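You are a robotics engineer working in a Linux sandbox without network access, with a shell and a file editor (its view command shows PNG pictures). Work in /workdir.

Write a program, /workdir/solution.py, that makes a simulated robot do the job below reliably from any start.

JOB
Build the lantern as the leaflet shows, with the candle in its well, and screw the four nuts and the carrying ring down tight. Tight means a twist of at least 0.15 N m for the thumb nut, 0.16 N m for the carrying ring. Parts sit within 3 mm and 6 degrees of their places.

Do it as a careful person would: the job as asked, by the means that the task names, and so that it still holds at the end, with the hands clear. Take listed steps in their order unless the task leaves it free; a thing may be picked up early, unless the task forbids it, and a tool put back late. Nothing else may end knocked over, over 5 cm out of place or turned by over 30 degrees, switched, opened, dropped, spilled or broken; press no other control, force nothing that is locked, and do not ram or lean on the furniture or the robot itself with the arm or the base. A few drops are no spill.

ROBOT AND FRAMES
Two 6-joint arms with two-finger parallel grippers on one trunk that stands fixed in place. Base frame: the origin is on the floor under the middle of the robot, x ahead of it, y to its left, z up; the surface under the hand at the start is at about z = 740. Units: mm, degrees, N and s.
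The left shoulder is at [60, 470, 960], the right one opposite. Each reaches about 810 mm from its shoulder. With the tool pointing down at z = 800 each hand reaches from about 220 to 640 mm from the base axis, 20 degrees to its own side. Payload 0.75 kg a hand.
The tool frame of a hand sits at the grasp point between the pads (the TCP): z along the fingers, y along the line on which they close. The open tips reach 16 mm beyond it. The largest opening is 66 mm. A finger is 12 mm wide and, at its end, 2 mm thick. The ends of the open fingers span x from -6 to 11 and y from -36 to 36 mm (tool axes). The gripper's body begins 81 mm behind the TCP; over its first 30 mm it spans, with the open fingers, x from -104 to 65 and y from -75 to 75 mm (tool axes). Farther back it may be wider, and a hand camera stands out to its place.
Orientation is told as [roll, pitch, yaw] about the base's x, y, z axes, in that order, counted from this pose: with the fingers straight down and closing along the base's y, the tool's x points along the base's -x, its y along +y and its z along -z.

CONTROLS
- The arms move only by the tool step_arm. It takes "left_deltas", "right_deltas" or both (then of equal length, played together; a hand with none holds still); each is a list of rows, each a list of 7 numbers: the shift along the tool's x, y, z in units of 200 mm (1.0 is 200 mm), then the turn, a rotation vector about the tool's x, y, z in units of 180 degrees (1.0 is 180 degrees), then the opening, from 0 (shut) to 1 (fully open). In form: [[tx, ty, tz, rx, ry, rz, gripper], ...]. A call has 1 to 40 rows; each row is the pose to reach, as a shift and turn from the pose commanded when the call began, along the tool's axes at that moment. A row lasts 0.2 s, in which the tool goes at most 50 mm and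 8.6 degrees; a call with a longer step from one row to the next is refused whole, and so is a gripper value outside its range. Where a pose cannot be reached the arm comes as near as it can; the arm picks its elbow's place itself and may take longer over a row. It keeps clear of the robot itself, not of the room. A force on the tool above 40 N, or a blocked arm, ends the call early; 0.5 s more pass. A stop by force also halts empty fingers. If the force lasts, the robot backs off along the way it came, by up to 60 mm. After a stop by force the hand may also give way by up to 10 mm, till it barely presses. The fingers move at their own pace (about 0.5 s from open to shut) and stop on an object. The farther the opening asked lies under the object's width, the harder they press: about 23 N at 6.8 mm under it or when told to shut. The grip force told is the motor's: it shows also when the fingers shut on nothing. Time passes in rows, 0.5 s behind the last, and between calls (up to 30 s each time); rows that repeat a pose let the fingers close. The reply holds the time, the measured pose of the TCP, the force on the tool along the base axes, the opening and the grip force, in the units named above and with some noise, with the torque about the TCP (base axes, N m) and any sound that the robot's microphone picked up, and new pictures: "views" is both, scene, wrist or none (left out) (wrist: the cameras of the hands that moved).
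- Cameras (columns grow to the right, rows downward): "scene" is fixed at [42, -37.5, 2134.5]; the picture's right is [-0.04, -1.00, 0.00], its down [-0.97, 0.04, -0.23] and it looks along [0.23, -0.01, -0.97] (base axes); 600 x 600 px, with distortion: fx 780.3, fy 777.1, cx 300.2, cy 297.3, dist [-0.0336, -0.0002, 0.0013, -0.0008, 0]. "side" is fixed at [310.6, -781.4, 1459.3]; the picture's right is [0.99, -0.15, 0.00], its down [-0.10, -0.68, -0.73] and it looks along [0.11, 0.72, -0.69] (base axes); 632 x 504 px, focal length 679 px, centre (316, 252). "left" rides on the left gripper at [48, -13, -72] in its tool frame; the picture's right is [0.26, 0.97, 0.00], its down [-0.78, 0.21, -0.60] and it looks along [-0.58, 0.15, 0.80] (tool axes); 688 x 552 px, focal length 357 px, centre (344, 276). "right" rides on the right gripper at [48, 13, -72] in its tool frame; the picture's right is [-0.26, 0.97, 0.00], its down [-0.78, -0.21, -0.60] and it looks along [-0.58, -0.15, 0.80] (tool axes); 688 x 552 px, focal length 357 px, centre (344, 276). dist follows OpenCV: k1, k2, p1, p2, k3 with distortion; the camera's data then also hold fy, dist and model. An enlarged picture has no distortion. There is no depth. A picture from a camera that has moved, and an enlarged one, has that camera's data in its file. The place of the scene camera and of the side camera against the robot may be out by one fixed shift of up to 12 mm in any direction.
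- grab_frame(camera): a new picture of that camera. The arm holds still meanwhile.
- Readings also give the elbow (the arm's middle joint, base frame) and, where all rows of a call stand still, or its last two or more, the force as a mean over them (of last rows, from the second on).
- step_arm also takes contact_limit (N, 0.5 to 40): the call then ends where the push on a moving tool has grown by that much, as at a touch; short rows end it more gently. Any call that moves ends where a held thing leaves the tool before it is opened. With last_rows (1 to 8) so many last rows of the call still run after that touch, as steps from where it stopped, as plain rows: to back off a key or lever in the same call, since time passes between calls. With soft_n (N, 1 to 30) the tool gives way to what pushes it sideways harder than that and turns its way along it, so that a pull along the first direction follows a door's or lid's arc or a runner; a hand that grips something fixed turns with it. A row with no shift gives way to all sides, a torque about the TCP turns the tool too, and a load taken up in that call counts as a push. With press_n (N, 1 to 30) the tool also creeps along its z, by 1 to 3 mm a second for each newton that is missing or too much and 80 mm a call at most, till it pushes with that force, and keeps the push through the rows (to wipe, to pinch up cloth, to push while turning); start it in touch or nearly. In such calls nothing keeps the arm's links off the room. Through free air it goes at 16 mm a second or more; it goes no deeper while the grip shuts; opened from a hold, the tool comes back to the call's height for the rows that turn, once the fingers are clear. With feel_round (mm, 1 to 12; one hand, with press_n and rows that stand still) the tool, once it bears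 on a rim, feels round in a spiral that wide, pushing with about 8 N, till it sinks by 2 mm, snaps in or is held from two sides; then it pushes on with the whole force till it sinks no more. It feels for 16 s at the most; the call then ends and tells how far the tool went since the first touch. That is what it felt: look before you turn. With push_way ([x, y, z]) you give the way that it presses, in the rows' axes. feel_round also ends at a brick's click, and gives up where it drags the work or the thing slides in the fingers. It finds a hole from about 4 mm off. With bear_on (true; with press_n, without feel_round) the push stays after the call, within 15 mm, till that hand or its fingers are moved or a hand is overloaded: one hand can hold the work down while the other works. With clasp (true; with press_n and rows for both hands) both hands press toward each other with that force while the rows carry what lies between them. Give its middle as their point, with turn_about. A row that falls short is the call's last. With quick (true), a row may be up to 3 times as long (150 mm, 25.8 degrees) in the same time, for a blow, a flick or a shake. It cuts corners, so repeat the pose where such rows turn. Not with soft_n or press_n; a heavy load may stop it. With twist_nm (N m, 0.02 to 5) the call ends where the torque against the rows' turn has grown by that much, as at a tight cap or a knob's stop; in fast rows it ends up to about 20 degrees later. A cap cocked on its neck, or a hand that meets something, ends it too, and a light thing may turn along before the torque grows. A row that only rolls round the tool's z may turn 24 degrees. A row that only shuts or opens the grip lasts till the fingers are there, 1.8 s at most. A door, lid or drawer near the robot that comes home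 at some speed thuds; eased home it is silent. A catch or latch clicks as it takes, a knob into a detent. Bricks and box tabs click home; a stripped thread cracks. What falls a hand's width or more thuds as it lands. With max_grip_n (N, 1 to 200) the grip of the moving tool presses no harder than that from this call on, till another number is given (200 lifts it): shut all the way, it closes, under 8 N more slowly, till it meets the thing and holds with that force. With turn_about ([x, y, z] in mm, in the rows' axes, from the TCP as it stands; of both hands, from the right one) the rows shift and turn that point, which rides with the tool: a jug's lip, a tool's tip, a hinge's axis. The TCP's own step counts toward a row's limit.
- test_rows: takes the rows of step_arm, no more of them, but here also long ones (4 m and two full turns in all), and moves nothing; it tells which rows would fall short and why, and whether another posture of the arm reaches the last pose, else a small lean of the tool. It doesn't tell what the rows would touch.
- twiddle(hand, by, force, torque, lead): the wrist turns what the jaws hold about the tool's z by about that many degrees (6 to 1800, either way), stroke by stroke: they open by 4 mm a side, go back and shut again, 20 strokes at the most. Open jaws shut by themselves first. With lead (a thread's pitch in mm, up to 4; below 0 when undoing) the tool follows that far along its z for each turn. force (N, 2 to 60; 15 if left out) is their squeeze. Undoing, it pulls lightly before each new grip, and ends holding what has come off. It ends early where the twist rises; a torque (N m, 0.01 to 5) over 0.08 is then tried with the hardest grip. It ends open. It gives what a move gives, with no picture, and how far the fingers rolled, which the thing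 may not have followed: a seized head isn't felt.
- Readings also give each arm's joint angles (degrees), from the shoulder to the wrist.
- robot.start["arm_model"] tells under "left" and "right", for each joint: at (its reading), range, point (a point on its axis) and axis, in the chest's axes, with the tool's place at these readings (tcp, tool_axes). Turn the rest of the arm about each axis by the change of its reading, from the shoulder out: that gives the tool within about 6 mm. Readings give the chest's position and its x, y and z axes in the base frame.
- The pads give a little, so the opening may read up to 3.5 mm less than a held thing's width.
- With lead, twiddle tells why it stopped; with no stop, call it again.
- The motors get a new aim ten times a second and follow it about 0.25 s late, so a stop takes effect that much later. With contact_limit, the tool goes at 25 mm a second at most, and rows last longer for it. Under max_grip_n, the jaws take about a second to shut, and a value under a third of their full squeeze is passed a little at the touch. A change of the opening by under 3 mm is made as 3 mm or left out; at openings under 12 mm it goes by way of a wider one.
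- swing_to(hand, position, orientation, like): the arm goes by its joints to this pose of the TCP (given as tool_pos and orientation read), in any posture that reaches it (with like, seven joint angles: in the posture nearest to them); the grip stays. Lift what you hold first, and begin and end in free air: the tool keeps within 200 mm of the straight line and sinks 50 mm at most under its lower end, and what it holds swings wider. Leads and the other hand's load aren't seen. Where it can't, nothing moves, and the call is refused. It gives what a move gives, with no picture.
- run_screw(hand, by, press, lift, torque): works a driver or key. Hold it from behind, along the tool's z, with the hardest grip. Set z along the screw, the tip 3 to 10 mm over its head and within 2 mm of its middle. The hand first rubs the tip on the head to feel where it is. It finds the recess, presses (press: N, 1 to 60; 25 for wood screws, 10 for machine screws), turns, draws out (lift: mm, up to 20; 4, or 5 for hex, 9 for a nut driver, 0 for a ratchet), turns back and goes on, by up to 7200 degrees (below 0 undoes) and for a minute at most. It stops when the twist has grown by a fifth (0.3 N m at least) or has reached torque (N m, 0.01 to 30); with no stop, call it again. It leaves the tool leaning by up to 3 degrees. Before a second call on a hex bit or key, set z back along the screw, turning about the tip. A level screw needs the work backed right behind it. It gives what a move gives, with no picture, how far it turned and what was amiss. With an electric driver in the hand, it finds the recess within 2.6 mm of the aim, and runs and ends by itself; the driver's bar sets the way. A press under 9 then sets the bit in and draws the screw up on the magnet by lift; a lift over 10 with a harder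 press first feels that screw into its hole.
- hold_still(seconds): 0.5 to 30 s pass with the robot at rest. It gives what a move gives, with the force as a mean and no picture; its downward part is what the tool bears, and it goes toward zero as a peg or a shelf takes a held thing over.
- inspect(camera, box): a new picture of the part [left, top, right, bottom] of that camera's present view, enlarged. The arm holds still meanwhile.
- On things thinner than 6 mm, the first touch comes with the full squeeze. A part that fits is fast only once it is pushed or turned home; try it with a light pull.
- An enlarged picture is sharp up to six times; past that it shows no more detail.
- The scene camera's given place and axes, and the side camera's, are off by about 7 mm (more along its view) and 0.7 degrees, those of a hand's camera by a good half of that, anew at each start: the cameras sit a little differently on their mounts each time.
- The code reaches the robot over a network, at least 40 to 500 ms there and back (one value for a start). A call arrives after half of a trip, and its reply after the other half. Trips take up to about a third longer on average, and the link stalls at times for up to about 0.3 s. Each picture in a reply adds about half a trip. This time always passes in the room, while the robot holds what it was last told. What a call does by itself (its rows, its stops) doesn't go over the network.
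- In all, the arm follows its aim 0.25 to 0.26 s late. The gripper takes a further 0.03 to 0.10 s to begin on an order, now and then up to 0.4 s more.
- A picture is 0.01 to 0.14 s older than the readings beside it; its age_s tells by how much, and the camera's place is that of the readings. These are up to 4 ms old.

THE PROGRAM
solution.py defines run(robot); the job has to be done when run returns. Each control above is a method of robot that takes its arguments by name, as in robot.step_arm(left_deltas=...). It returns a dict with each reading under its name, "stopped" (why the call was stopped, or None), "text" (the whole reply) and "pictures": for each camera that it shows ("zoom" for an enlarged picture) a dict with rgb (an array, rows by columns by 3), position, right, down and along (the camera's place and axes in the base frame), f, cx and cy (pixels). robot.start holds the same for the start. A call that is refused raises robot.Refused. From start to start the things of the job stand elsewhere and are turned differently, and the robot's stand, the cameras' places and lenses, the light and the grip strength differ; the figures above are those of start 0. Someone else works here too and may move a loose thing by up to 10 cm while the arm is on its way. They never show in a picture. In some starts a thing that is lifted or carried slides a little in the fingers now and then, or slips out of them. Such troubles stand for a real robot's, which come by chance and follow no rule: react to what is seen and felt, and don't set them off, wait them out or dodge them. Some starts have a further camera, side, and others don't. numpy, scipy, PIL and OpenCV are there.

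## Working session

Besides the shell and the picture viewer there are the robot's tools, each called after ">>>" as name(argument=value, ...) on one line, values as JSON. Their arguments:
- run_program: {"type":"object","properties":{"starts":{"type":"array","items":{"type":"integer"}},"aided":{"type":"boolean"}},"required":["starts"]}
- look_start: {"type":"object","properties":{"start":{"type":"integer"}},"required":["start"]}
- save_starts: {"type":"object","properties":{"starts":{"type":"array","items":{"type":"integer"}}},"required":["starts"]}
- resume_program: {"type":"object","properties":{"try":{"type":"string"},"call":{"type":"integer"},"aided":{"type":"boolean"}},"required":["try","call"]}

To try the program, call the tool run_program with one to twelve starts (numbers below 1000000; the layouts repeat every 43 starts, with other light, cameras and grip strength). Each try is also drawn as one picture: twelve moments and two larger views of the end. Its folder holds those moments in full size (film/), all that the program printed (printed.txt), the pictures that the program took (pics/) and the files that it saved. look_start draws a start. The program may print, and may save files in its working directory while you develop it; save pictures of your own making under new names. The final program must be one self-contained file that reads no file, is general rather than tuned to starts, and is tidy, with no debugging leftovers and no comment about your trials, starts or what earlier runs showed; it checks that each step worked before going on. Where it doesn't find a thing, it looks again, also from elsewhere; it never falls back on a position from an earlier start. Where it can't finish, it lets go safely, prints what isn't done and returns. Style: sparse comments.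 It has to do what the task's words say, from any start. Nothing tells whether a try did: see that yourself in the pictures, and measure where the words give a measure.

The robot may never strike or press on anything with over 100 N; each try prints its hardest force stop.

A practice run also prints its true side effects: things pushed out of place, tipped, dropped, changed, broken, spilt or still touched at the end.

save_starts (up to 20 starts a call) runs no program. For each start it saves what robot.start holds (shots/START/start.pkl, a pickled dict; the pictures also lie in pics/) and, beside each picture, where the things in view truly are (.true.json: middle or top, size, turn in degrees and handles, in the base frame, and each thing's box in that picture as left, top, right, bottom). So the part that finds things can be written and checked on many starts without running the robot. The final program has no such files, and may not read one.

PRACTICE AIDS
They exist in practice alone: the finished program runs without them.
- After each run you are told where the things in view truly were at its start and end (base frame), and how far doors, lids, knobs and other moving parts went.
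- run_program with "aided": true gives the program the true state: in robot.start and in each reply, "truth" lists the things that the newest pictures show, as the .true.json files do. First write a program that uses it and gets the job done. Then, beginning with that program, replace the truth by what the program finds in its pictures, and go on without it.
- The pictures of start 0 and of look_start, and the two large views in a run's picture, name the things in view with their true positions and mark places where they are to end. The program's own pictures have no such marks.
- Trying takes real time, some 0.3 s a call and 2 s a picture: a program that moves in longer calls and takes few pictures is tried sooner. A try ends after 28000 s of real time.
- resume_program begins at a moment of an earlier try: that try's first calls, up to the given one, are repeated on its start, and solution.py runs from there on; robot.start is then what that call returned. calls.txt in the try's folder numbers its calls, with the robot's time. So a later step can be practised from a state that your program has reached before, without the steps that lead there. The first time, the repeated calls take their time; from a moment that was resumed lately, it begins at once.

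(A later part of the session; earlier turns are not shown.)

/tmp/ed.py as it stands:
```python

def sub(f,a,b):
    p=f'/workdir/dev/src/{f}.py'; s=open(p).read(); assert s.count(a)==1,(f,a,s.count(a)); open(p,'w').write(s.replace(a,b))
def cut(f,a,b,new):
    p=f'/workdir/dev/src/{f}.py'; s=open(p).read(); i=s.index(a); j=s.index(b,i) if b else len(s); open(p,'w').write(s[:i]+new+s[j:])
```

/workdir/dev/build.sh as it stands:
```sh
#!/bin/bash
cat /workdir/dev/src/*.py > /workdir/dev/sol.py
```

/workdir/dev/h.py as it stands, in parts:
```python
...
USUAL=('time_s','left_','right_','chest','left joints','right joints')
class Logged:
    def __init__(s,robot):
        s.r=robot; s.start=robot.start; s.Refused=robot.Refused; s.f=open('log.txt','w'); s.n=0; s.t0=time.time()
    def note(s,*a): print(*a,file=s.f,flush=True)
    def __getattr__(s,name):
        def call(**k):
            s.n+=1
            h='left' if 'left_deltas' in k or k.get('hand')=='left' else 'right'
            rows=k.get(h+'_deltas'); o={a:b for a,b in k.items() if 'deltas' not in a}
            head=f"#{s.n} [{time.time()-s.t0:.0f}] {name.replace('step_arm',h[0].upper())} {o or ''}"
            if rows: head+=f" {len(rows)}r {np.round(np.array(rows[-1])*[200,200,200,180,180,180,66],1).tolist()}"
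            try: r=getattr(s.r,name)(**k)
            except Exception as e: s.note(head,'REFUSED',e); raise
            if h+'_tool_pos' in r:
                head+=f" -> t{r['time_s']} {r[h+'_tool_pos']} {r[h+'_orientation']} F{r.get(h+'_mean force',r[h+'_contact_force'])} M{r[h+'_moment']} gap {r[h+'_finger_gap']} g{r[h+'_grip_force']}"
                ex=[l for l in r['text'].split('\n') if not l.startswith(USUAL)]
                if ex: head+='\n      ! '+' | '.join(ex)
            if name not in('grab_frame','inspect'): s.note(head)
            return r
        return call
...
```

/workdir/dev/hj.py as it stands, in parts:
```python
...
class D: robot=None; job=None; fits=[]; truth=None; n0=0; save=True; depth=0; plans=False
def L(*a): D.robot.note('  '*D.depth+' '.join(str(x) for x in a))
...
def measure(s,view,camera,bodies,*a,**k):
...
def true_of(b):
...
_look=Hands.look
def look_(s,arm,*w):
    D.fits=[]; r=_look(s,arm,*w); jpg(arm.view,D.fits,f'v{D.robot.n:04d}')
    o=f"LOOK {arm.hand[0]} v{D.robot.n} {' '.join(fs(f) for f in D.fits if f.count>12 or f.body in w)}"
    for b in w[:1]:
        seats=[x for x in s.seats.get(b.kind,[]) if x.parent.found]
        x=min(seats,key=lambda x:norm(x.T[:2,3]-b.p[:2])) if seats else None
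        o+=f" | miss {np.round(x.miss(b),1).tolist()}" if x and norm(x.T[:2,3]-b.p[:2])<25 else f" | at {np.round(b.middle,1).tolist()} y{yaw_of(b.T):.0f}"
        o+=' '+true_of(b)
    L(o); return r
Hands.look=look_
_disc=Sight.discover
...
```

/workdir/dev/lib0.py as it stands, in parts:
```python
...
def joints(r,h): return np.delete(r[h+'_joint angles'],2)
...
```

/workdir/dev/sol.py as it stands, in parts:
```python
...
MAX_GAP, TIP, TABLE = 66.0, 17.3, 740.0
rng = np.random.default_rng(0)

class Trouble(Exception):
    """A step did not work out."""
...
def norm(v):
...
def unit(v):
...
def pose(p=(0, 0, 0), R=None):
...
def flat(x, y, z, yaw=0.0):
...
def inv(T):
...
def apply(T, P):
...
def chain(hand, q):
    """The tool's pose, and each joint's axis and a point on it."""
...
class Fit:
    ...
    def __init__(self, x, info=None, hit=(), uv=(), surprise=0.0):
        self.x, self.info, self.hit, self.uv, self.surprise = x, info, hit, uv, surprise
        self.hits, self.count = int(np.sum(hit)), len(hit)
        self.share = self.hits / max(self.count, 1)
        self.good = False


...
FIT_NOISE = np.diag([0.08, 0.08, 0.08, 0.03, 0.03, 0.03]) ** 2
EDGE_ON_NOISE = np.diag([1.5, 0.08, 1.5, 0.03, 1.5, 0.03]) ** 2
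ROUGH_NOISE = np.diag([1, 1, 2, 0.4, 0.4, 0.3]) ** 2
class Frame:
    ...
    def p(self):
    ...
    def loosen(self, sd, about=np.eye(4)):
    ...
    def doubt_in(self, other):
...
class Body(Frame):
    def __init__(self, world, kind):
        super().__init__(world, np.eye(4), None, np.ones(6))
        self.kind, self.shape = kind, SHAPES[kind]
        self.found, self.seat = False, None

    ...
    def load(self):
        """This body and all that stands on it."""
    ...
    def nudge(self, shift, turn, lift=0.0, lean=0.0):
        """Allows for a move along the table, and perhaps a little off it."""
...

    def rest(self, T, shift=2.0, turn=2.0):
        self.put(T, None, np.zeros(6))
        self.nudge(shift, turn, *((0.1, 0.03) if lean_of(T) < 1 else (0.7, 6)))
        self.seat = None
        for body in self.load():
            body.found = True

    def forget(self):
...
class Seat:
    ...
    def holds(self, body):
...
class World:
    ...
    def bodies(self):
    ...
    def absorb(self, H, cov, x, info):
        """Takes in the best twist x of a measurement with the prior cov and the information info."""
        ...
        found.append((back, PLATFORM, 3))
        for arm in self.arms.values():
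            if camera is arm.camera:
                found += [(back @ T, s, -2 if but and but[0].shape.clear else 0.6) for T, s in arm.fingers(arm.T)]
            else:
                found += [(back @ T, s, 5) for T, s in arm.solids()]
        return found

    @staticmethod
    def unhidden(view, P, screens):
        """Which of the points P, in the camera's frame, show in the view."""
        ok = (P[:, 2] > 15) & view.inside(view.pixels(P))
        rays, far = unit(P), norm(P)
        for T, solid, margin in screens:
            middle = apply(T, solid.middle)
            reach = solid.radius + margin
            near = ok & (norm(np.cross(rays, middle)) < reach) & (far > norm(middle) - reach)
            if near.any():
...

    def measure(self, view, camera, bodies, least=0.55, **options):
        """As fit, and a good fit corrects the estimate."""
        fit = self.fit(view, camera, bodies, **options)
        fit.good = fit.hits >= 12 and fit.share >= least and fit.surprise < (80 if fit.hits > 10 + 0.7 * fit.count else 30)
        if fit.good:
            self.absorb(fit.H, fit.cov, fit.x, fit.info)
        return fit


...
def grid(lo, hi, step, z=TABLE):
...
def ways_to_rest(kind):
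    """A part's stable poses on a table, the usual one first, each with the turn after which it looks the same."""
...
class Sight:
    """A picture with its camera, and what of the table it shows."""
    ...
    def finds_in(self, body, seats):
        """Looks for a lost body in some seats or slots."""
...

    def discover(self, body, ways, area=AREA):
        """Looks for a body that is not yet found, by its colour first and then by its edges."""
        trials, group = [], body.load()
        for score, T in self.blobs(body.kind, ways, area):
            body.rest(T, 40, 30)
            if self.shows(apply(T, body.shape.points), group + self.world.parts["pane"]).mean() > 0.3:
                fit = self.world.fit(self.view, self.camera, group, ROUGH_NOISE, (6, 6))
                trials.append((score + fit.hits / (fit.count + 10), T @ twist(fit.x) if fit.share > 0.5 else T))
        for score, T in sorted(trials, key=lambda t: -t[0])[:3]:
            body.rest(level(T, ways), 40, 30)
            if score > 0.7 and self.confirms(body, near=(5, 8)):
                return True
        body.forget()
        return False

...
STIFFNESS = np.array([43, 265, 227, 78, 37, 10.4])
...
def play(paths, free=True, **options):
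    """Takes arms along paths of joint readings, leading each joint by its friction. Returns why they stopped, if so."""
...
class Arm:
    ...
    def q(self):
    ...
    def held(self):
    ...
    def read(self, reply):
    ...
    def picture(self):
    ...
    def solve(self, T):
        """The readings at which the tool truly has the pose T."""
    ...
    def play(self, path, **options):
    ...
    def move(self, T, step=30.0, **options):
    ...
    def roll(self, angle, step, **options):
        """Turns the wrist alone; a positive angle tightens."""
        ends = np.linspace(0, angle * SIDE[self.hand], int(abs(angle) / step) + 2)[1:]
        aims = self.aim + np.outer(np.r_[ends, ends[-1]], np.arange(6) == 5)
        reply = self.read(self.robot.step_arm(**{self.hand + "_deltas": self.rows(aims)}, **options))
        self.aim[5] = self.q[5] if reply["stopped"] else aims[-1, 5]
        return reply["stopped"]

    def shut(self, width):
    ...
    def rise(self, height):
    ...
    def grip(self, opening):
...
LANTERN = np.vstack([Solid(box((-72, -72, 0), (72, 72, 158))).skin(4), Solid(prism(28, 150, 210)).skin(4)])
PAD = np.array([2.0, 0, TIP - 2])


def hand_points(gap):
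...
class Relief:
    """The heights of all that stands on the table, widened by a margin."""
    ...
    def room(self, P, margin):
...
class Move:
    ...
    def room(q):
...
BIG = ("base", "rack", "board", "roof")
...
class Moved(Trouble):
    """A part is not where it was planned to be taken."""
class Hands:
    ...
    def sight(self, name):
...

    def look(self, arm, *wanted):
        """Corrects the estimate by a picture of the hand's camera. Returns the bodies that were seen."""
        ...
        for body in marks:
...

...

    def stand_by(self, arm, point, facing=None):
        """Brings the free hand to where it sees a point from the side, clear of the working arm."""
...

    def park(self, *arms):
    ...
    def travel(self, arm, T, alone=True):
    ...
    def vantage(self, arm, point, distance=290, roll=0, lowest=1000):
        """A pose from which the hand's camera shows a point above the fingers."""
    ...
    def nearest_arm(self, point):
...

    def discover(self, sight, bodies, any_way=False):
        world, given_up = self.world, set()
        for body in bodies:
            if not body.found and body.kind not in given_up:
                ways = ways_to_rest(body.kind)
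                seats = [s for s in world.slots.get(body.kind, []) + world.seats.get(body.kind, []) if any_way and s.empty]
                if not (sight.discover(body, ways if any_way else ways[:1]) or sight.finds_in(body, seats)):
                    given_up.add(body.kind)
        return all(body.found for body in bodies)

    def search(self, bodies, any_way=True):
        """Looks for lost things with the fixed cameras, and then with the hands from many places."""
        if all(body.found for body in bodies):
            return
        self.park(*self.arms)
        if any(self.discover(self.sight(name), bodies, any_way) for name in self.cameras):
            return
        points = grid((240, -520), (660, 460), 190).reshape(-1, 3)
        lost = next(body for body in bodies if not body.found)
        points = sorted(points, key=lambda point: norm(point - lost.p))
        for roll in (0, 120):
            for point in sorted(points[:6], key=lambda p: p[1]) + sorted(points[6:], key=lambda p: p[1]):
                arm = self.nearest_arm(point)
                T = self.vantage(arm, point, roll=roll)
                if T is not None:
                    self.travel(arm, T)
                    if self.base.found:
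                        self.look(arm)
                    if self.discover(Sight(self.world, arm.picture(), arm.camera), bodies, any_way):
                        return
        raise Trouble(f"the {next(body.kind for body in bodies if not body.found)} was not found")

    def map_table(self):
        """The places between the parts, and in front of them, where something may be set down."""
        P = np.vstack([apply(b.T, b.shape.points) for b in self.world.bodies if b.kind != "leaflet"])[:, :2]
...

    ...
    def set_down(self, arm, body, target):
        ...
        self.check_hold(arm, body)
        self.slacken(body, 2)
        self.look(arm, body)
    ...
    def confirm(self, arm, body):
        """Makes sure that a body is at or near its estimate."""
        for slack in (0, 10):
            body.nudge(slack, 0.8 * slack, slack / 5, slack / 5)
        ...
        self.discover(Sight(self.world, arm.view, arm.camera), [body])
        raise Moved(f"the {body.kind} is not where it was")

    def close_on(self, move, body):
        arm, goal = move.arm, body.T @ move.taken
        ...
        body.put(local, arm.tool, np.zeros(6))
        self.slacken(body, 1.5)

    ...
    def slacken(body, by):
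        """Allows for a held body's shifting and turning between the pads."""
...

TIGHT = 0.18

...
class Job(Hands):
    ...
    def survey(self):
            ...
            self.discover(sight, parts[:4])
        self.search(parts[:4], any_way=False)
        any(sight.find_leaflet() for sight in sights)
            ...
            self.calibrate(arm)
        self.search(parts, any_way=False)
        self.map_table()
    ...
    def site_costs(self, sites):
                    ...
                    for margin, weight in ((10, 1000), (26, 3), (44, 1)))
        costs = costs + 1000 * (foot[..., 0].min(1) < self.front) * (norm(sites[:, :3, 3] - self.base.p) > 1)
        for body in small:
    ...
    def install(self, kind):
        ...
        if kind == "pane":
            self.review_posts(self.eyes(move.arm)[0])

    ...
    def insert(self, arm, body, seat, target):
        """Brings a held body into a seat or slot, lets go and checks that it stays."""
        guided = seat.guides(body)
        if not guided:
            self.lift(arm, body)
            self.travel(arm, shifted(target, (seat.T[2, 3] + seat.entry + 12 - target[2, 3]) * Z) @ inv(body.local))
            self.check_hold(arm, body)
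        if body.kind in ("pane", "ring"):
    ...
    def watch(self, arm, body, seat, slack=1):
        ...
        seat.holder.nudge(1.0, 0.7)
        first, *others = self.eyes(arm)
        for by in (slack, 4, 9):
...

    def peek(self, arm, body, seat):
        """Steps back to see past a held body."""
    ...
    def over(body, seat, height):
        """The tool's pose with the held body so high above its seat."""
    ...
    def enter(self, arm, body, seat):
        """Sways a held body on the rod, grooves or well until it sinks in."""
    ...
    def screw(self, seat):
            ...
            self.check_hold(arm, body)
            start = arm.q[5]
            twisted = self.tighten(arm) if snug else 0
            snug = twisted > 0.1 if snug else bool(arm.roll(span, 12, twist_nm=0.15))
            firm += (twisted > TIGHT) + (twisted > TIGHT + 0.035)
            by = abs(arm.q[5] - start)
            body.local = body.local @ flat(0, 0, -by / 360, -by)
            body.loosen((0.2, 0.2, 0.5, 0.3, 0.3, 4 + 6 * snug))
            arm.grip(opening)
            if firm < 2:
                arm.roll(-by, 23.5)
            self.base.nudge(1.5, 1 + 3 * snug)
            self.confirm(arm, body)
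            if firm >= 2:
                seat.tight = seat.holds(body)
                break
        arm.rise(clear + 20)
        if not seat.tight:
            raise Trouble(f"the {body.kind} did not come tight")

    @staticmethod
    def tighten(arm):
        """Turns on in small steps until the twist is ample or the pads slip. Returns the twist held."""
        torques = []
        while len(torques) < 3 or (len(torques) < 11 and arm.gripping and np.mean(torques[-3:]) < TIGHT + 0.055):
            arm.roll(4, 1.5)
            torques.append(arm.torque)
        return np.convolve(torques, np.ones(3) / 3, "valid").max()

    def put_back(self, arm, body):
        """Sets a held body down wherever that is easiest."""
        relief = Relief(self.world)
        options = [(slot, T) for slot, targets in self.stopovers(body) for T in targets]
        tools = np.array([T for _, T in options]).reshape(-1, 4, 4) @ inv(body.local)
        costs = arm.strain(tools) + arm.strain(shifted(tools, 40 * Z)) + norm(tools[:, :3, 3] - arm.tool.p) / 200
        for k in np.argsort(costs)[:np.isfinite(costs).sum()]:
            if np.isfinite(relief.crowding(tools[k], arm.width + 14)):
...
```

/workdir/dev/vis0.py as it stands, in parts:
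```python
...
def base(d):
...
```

View /workdir/view/a.png

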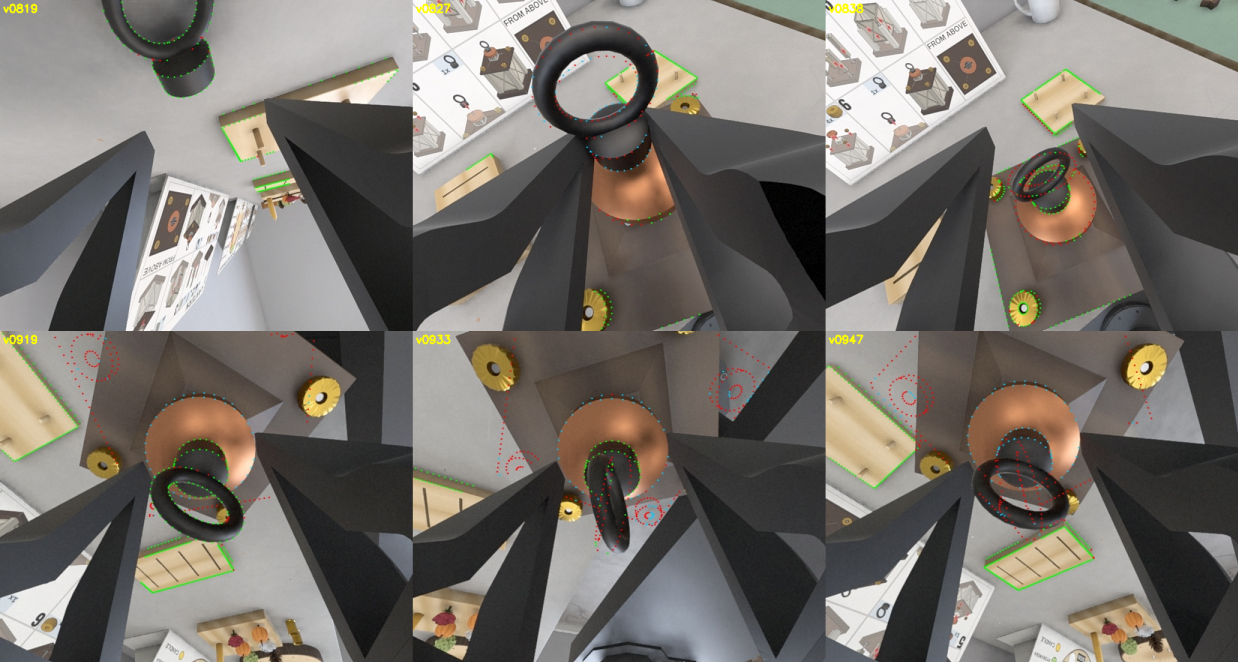

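```bash
cd /workdir; cp -r dev/src dev/src_v3; cat > /tmp/e2.py <<'E'
exec(open('/tmp/ed.py').read())
sub('10_geom','rng = np.random.default_rng(0)','PAD = np.array([2.0, 0, TIP - 2])\nrng = np.random.default_rng(0)')
sub('60_plan','PAD = np.array([2.0, 0, TIP - 2])\n','')
sub('30_view',"        self.good = False\n","""        self.merit = self.hits - 0.5 * self.count

    def passes(self, least):
        return self.hits >= 12 and self.share >= least and self.surprise < (80 if self.hits > 10 + 0.7 * self.count else 30)
""")
sub('40_world',"self.found, self.seat = False, None","self.found, self.tumbled, self.seat = False, False, None")
sub('40_world','''    def rest(self, T, shift''','''    def slacken(self, by, slide=0):
        """Allows for a held body's shifting and turning between the pads."""
        turn = 0.4 if self.kind in ("nut", "cowl") else 1.0
        sd = by * np.array([0.8, 0.25, 0.6, turn, turn, 0.5 * turn]) + slide * np.array([2, 0, 2, 0, 6, 0])
        self.loosen(sd, inv(self.local) @ pose(PAD))
        self.loosen((0, 0, 0, 0, 0, 6 * by * (self.kind == "ring")))

    def distrust(self, level):
        """Allows for a slip in the fingers or a push."""
        if self.parent in self.world.tools:
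            self.slacken(2.5, level)
        else:
            self.nudge(3.3 * level, 7 * level, *2 * [0.7 * level * (self.parent is not None)])

    def rest(self, T, shift''')
cut('40_world','    def measure(self',None,'''    def measure(self, view, camera, bodies, least=0.55, wary=False, **options):
        """As fit, and a good fit corrects the estimate. If wary, a poor fit gives way to a clearly better one farther off."""
        fit, P = self.fit(view, camera, bodies, **options), self.P
        fit.good = fit.passes(least)
        for level in (1, 3) if wary else ():
            if fit.good and fit.share > 0.72:
                break
            self.P = self.P.copy()
            bodies[0].distrust(level)
            other = self.fit(view, camera, bodies, **options)
            if other.passes(least + 0.08) and other.merit > fit.merit + fit.good * (4 + 0.08 * fit.count):
                fit, P, other.good = other, self.P, True
        self.P = P
        if fit.good:
            self.absorb(fit.H, fit.cov, fit.x, fit.info)
        return fit
''')
# arm
sub('50_arm','''        self.aim[5] = self.q[5] if reply["stopped"] else aims[-1, 5]
        return reply["stopped"]
''','''        self.aim = self.q.copy() if reply["stopped"] else aims[-1]
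        return reply["stopped"]

    def bear(self, force):
        """Bears straight down on what the hand holds with about this force."""
        _, axes, pivots = chain(self.hand, self.q + self.joints.offsets)
        levers = np.cross(axes, apply(self.T, PAD) - pivots)[:, 2] / 1000
        self.play([self.q - force * np.degrees(levers / STIFFNESS)], free=False)

    def twist_felt(self):
        return np.mean([self.read(self.robot.hold_still(seconds=0.5))[self.hand + "_moment"][2] for _ in range(4)])
''')
# hands
cut('70_hands','    def look(self','    def stand_by','''    def look(self, arm, *wanted, wary=True):
        """Corrects the estimate by a picture of the hand's camera. Returns the bodies that were seen."""
        world, view, camera, seen = self.world, arm.picture(), arm.camera, []
        marks = [b for b in world.bodies if b.kind in BIG and b.parent is None]
        apart = [b for b in wanted if b not in marks]
        if max(np.sqrt(np.diag(b.doubt_in(camera))[:3]).max() for b in marks[:2]) > 6:
            world.measure(view, camera, [b for mark in marks for b in mark.load()], noise=ROUGH_NOISE, least=0.45)
        for body in sorted(marks, key=lambda b: b in wanted):
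            group = [b for b in body.load() if b.kind != "pane" and not any(map(b.under, apart))]
            if world.measure(view, camera, group if body is self.base else [body], wary=wary and body in wanted).good:
                seen.append(body)
        for body in apart:
            edge_on = body.kind == "pane" and abs(unit(camera.p - body.middle) @ body.T[:3, 1]) < 0.3
            group = [b for b in body.load() if b is body or b not in apart]
            if world.measure(view, camera, group, 0.5, wary and body is apart[-1],
                             noise=EDGE_ON_NOISE if edge_on else FIT_NOISE).good:
                seen.append(body)
        return seen

    def eyes(self, arm, body):
        """This hand and one that stands by, the one that sees the body better first."""
        eyes = [arm] + [other for other in self.arms if other is not arm and not other.parked]
        return eyes[::-1] if body.kind == "pane" else eyes

    def sees(self, arm, body):
        seen = False
        for eye in self.eyes(arm, body):
            seen |= body in self.look(eye, body, wary=not seen)
        return seen

''')
cut('70_hands','    def discover(self','    def map_table','''    def discover(self, sight, bodies, any_way=False):
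        world, given_up = self.world, set()
        for body in bodies:
            if not body.found and body.kind not in given_up:
                ways = ways_to_rest(body.kind)[:None if any_way or body.tumbled else 1]
                seats = [s for s in world.slots.get(body.kind, []) + world.seats.get(body.kind, [])
                         if self.places is not None and s.empty]
                if not (sight.discover(body, ways) or sight.finds_in(body, seats)):
                    given_up.add(body.kind)
        return all(body.found for body in bodies)

    def search(self, bodies):
        """Looks for lost things with the fixed cameras, and then with the hands from many places."""
        if all(body.found for body in bodies):
            return
        self.park(*self.arms)
        if any(self.discover(self.sight(name), bodies) for name in self.cameras):
            return
        points = grid((240, -520), (660, 460), 190).reshape(-1, 3)
        lost = next(body for body in bodies if not body.found)
        points = sorted(points, key=lambda point: norm(point - lost.p))
        for roll in (0, 120):
            for point in sorted(points[:6], key=lambda p: p[1]) + sorted(points[6:], key=lambda p: p[1]):
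                arm = self.nearest_arm(point)
                T = self.vantage(arm, point, roll=roll)
                if T is not None:
                    self.travel(arm, T)
                    if self.base.found:
                        self.look(arm)
                    if self.discover(Sight(self.world, arm.picture(), arm.camera), bodies, any_way=roll > 0):
                        return
        raise Trouble(f"the {next(body.kind for body in bodies if not body.found)} was not found")

''')
sub('70_hands','self.slacken(body, 2)','body.slacken(2)')
sub('70_hands','self.slacken(body, 1.5)','body.slacken(1.5)')
cut('70_hands','    @staticmethod\n    def slacken','    @staticmethod\n    def check_hold','')
cut('70_hands','        for slack in (0, 10):','    def close_on','''        if not self.sees(arm, body):
            body.forget()
            self.discover(Sight(self.world, arm.view, arm.camera), [body])
            raise Moved(f"the {body.kind} is not where it was")

''')
sub('70_hands','''        body.slacken(1.5)
''','''        body.slacken(1.5)
        body.tumbled = True
''')
sub('70_hands','''            raise Moved(f"the {body.kind} is not where it was")
''','''            raise Moved(f"the {body.kind} is not where it was")
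        body.tumbled = False
''')
sub('80_job','self.search(parts[:4], any_way=False)','self.search(parts[:4])')
sub('80_job','self.search(parts, any_way=False)','self.search(parts)')
sub('80_job','self.eyes(move.arm)[0]','self.eyes(move.arm, body)[0]')
cut('80_job','        first, *others = self.eyes(arm)','    def peek','''        body.slacken(slack)
        first, *others = self.eyes(arm, body)
        seen = self.look(first, seat.parent, body)
        if body not in seen:
            raise Trouble(f"the {body.kind} was not seen in the hand")
        seen += [b for eye in others for b in self.look(eye, seat.parent, body, wary=False)]
        return seat.holder in seen or seat.parent in seen

''')
sub('80_job','''        if not guided:
            self.enter(arm, body, seat)
''','''        if not guided:
            self.check_room(arm, body, seat)
            self.enter(arm, body, seat)
''')
sub('80_job','''    def peek(self''','''    def check_room(self, arm, body, seat):
        """A body that has slipped in the fingers may leave the hand no way to bring it home."""
        T = self.over(body, seat, seat.entry * seat.thread)
        if Relief(self.world).room(apply(T, hand_points(arm.gap)), 0) < -4 or abs(arm.solve(T) - arm.q).max() > 50:
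            raise Trouble(f"the {body.kind} has slipped in the fingers")

    def peek(self''')
cut('80_job','            start = arm.q[5]','    def put_back','''            start = arm.q[5]
            arm.bear(8 if snug else 5)
            twisted = self.tighten(arm) if snug else 0
            snug = twisted > 0.1 if snug else bool(arm.roll(span, 12, twist_nm=0.15))
            firm += twisted > TIGHT
            by = abs(arm.q[5] - start)
            body.local = body.local @ flat(0, 0, -by / 360, -by)
            body.loosen((0.2, 0.2, 0.5, 0.3, 0.3, 4 + 6 * snug))
            arm.bear(0)
            arm.grip(opening)
            if firm < 2:
                arm.roll(-by, 23.5)
            self.base.nudge(1.5, 1 + 3 * snug)
            if body not in self.look(arm, self.base, body):
                self.confirm(arm, body)
            if firm >= 2:
                seat.tight = seat.holds(body)
                break
        arm.rise(clear + 20)
        if not seat.tight:
            raise Trouble(f"the {body.kind} did not come tight")

    @staticmethod
    def tighten(arm):
        """Turns on in small steps until the twist is ample or the pads slip. Returns the most twist held."""
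        most = 0.0
        for _ in range(14):
            arm.roll(3, 1.5)
            if arm.torque > 0.14:
                most = max(most, arm.twist_felt())
            if most > TIGHT + 0.04 or not arm.gripping:
                break
        return most

''')
sub('80_job','TIGHT = 0.18','TIGHT = 0.2')
sub('80_job','costs = costs + 1000 * (foot[..., 0].min(1) < self.front) * (norm(sites[:, :3, 3] - self.base.p) > 1)',
 '''spare = foot[..., 0].min(1) - self.front
        costs = costs + np.maximum(20 - spare, 0) / 10 + 1000 * (spare < 0) * (norm(sites[:, :3, 3] - self.base.p) > 1)''')
E
python3 /tmp/e2.py && bash dev/build.sh && python3 - <<'E'
s=open('/workdir/dev/hj.py').read()
s=s.replace("def look_(s,arm,*w):\n    D.fits=[]; r=_look(s,arm,*w)","def look_(s,arm,*w,**k):\n    D.fits=[]; r=_look(s,arm,*w,**k)")
s=s.replace("for b in w[:1]:","for b in w[-1:]:")
s=s.replace("    L(o); return r\nHands.look","    if len(w)>1 and w[0].kind=='base': o+=' B'+true_of(w[0])[5:].replace('z740.0 ','')\n    L(o); return r\nHands.look")
s=s.replace("if f.count>12 or f.body in w","if (f.count>12 and not(f.good and f.body.kind in('rack','board'))) or f.body in w")
s=s.replace("if name not in('grab_frame','inspect')","XX")
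open('/workdir/dev/hj.py','w').write(s)
s=open('/workdir/dev/h.py').read()
s=s.replace("h='left' if 'left_deltas' in k or k.get('hand')=='left' else 'right'","h=s.h='left' if 'left_deltas' in k or k.get('hand')=='left' else 'right' if 'right_deltas' in k else s.h")
s=s.replace("class Logged:\n","class Logged:\n    h='right'\n")
open('/workdir/dev/h.py','w').write(s)
E
grep -n "good" dev/src/*.py | cut -c1-150; cd dev; python3 p1.py 2>&1 | head -3 | cut -c1-170; python3 dry.py 32
```

```text
dev/src/40_world.py:304:        """As fit, and a good fit corrects the estimate. If wary, a poor fit gives way to a clearly better one farther off."""
dev/src/40_world.py:306:        fit.good = fit.passes(least)
dev/src/40_world.py:308:            if fit.good and fit.share > 0.72:
dev/src/40_world.py:313:            if other.passes(least + 0.08) and other.merit > fit.merit + fit.good * (4 + 0.08 * fit.count):
dev/src/40_world.py:314:                fit, P, other.good = other, self.P, True
dev/src/40_world.py:316:        if fit.good:
dev/src/45_find.py:122:        return self.world.measure(self.close_up(group), self.camera, group, least, noise=ROUGH_NOISE, near=near).good
dev/src/70_hands.py:38:            if world.measure(view, camera, group if body is self.base else [body], wary=wary and body in wanted).good:
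dev/src/70_hands.py:44:                             noise=EDGE_ON_NOISE if edge_on else FIT_NOISE).good:
LOOK l v0 base+:0.76/401 pane:0.91/156 | miss [-0.0, -0.7, 1.3, 0.0, -0.0, -0.1] 
LOOK l v0 base+:0.75/401 pane:0.87/157 | miss [-0.1, -1.0, 1.9, -0.2, -0.1, -0.1] 
LOOK l v0 base+:0.74/401 pane:0.87/157 | miss [-0.1, -1.0, 2.1, -0.2, -0.1, -0.1] 
32: B290,-22,0 c4 w270/0.8 pane:l9/31 w230/0.8 w270/0.9 w310/0.8 w230/0.6 11s
```

```bash
cd /workdir; python3 - <<'E'
exec(open('/tmp/ed.py').read())
sub('40_world','''            if other.passes(least + 0.08) and other.merit > fit.merit + fit.good * (4 + 0.08 * fit.count):
''','''            better = other.merit > fit.merit + fit.good * (4 + 0.08 * fit.count)
            if better and other.passes(least + 0.08) and other.hits > 12 + 4 * level:
''')
E
bash dev/build.sh; python3 -c "
import sys; sys.path.insert(0,'dev'); import hj"
```

```text
(no output)
```

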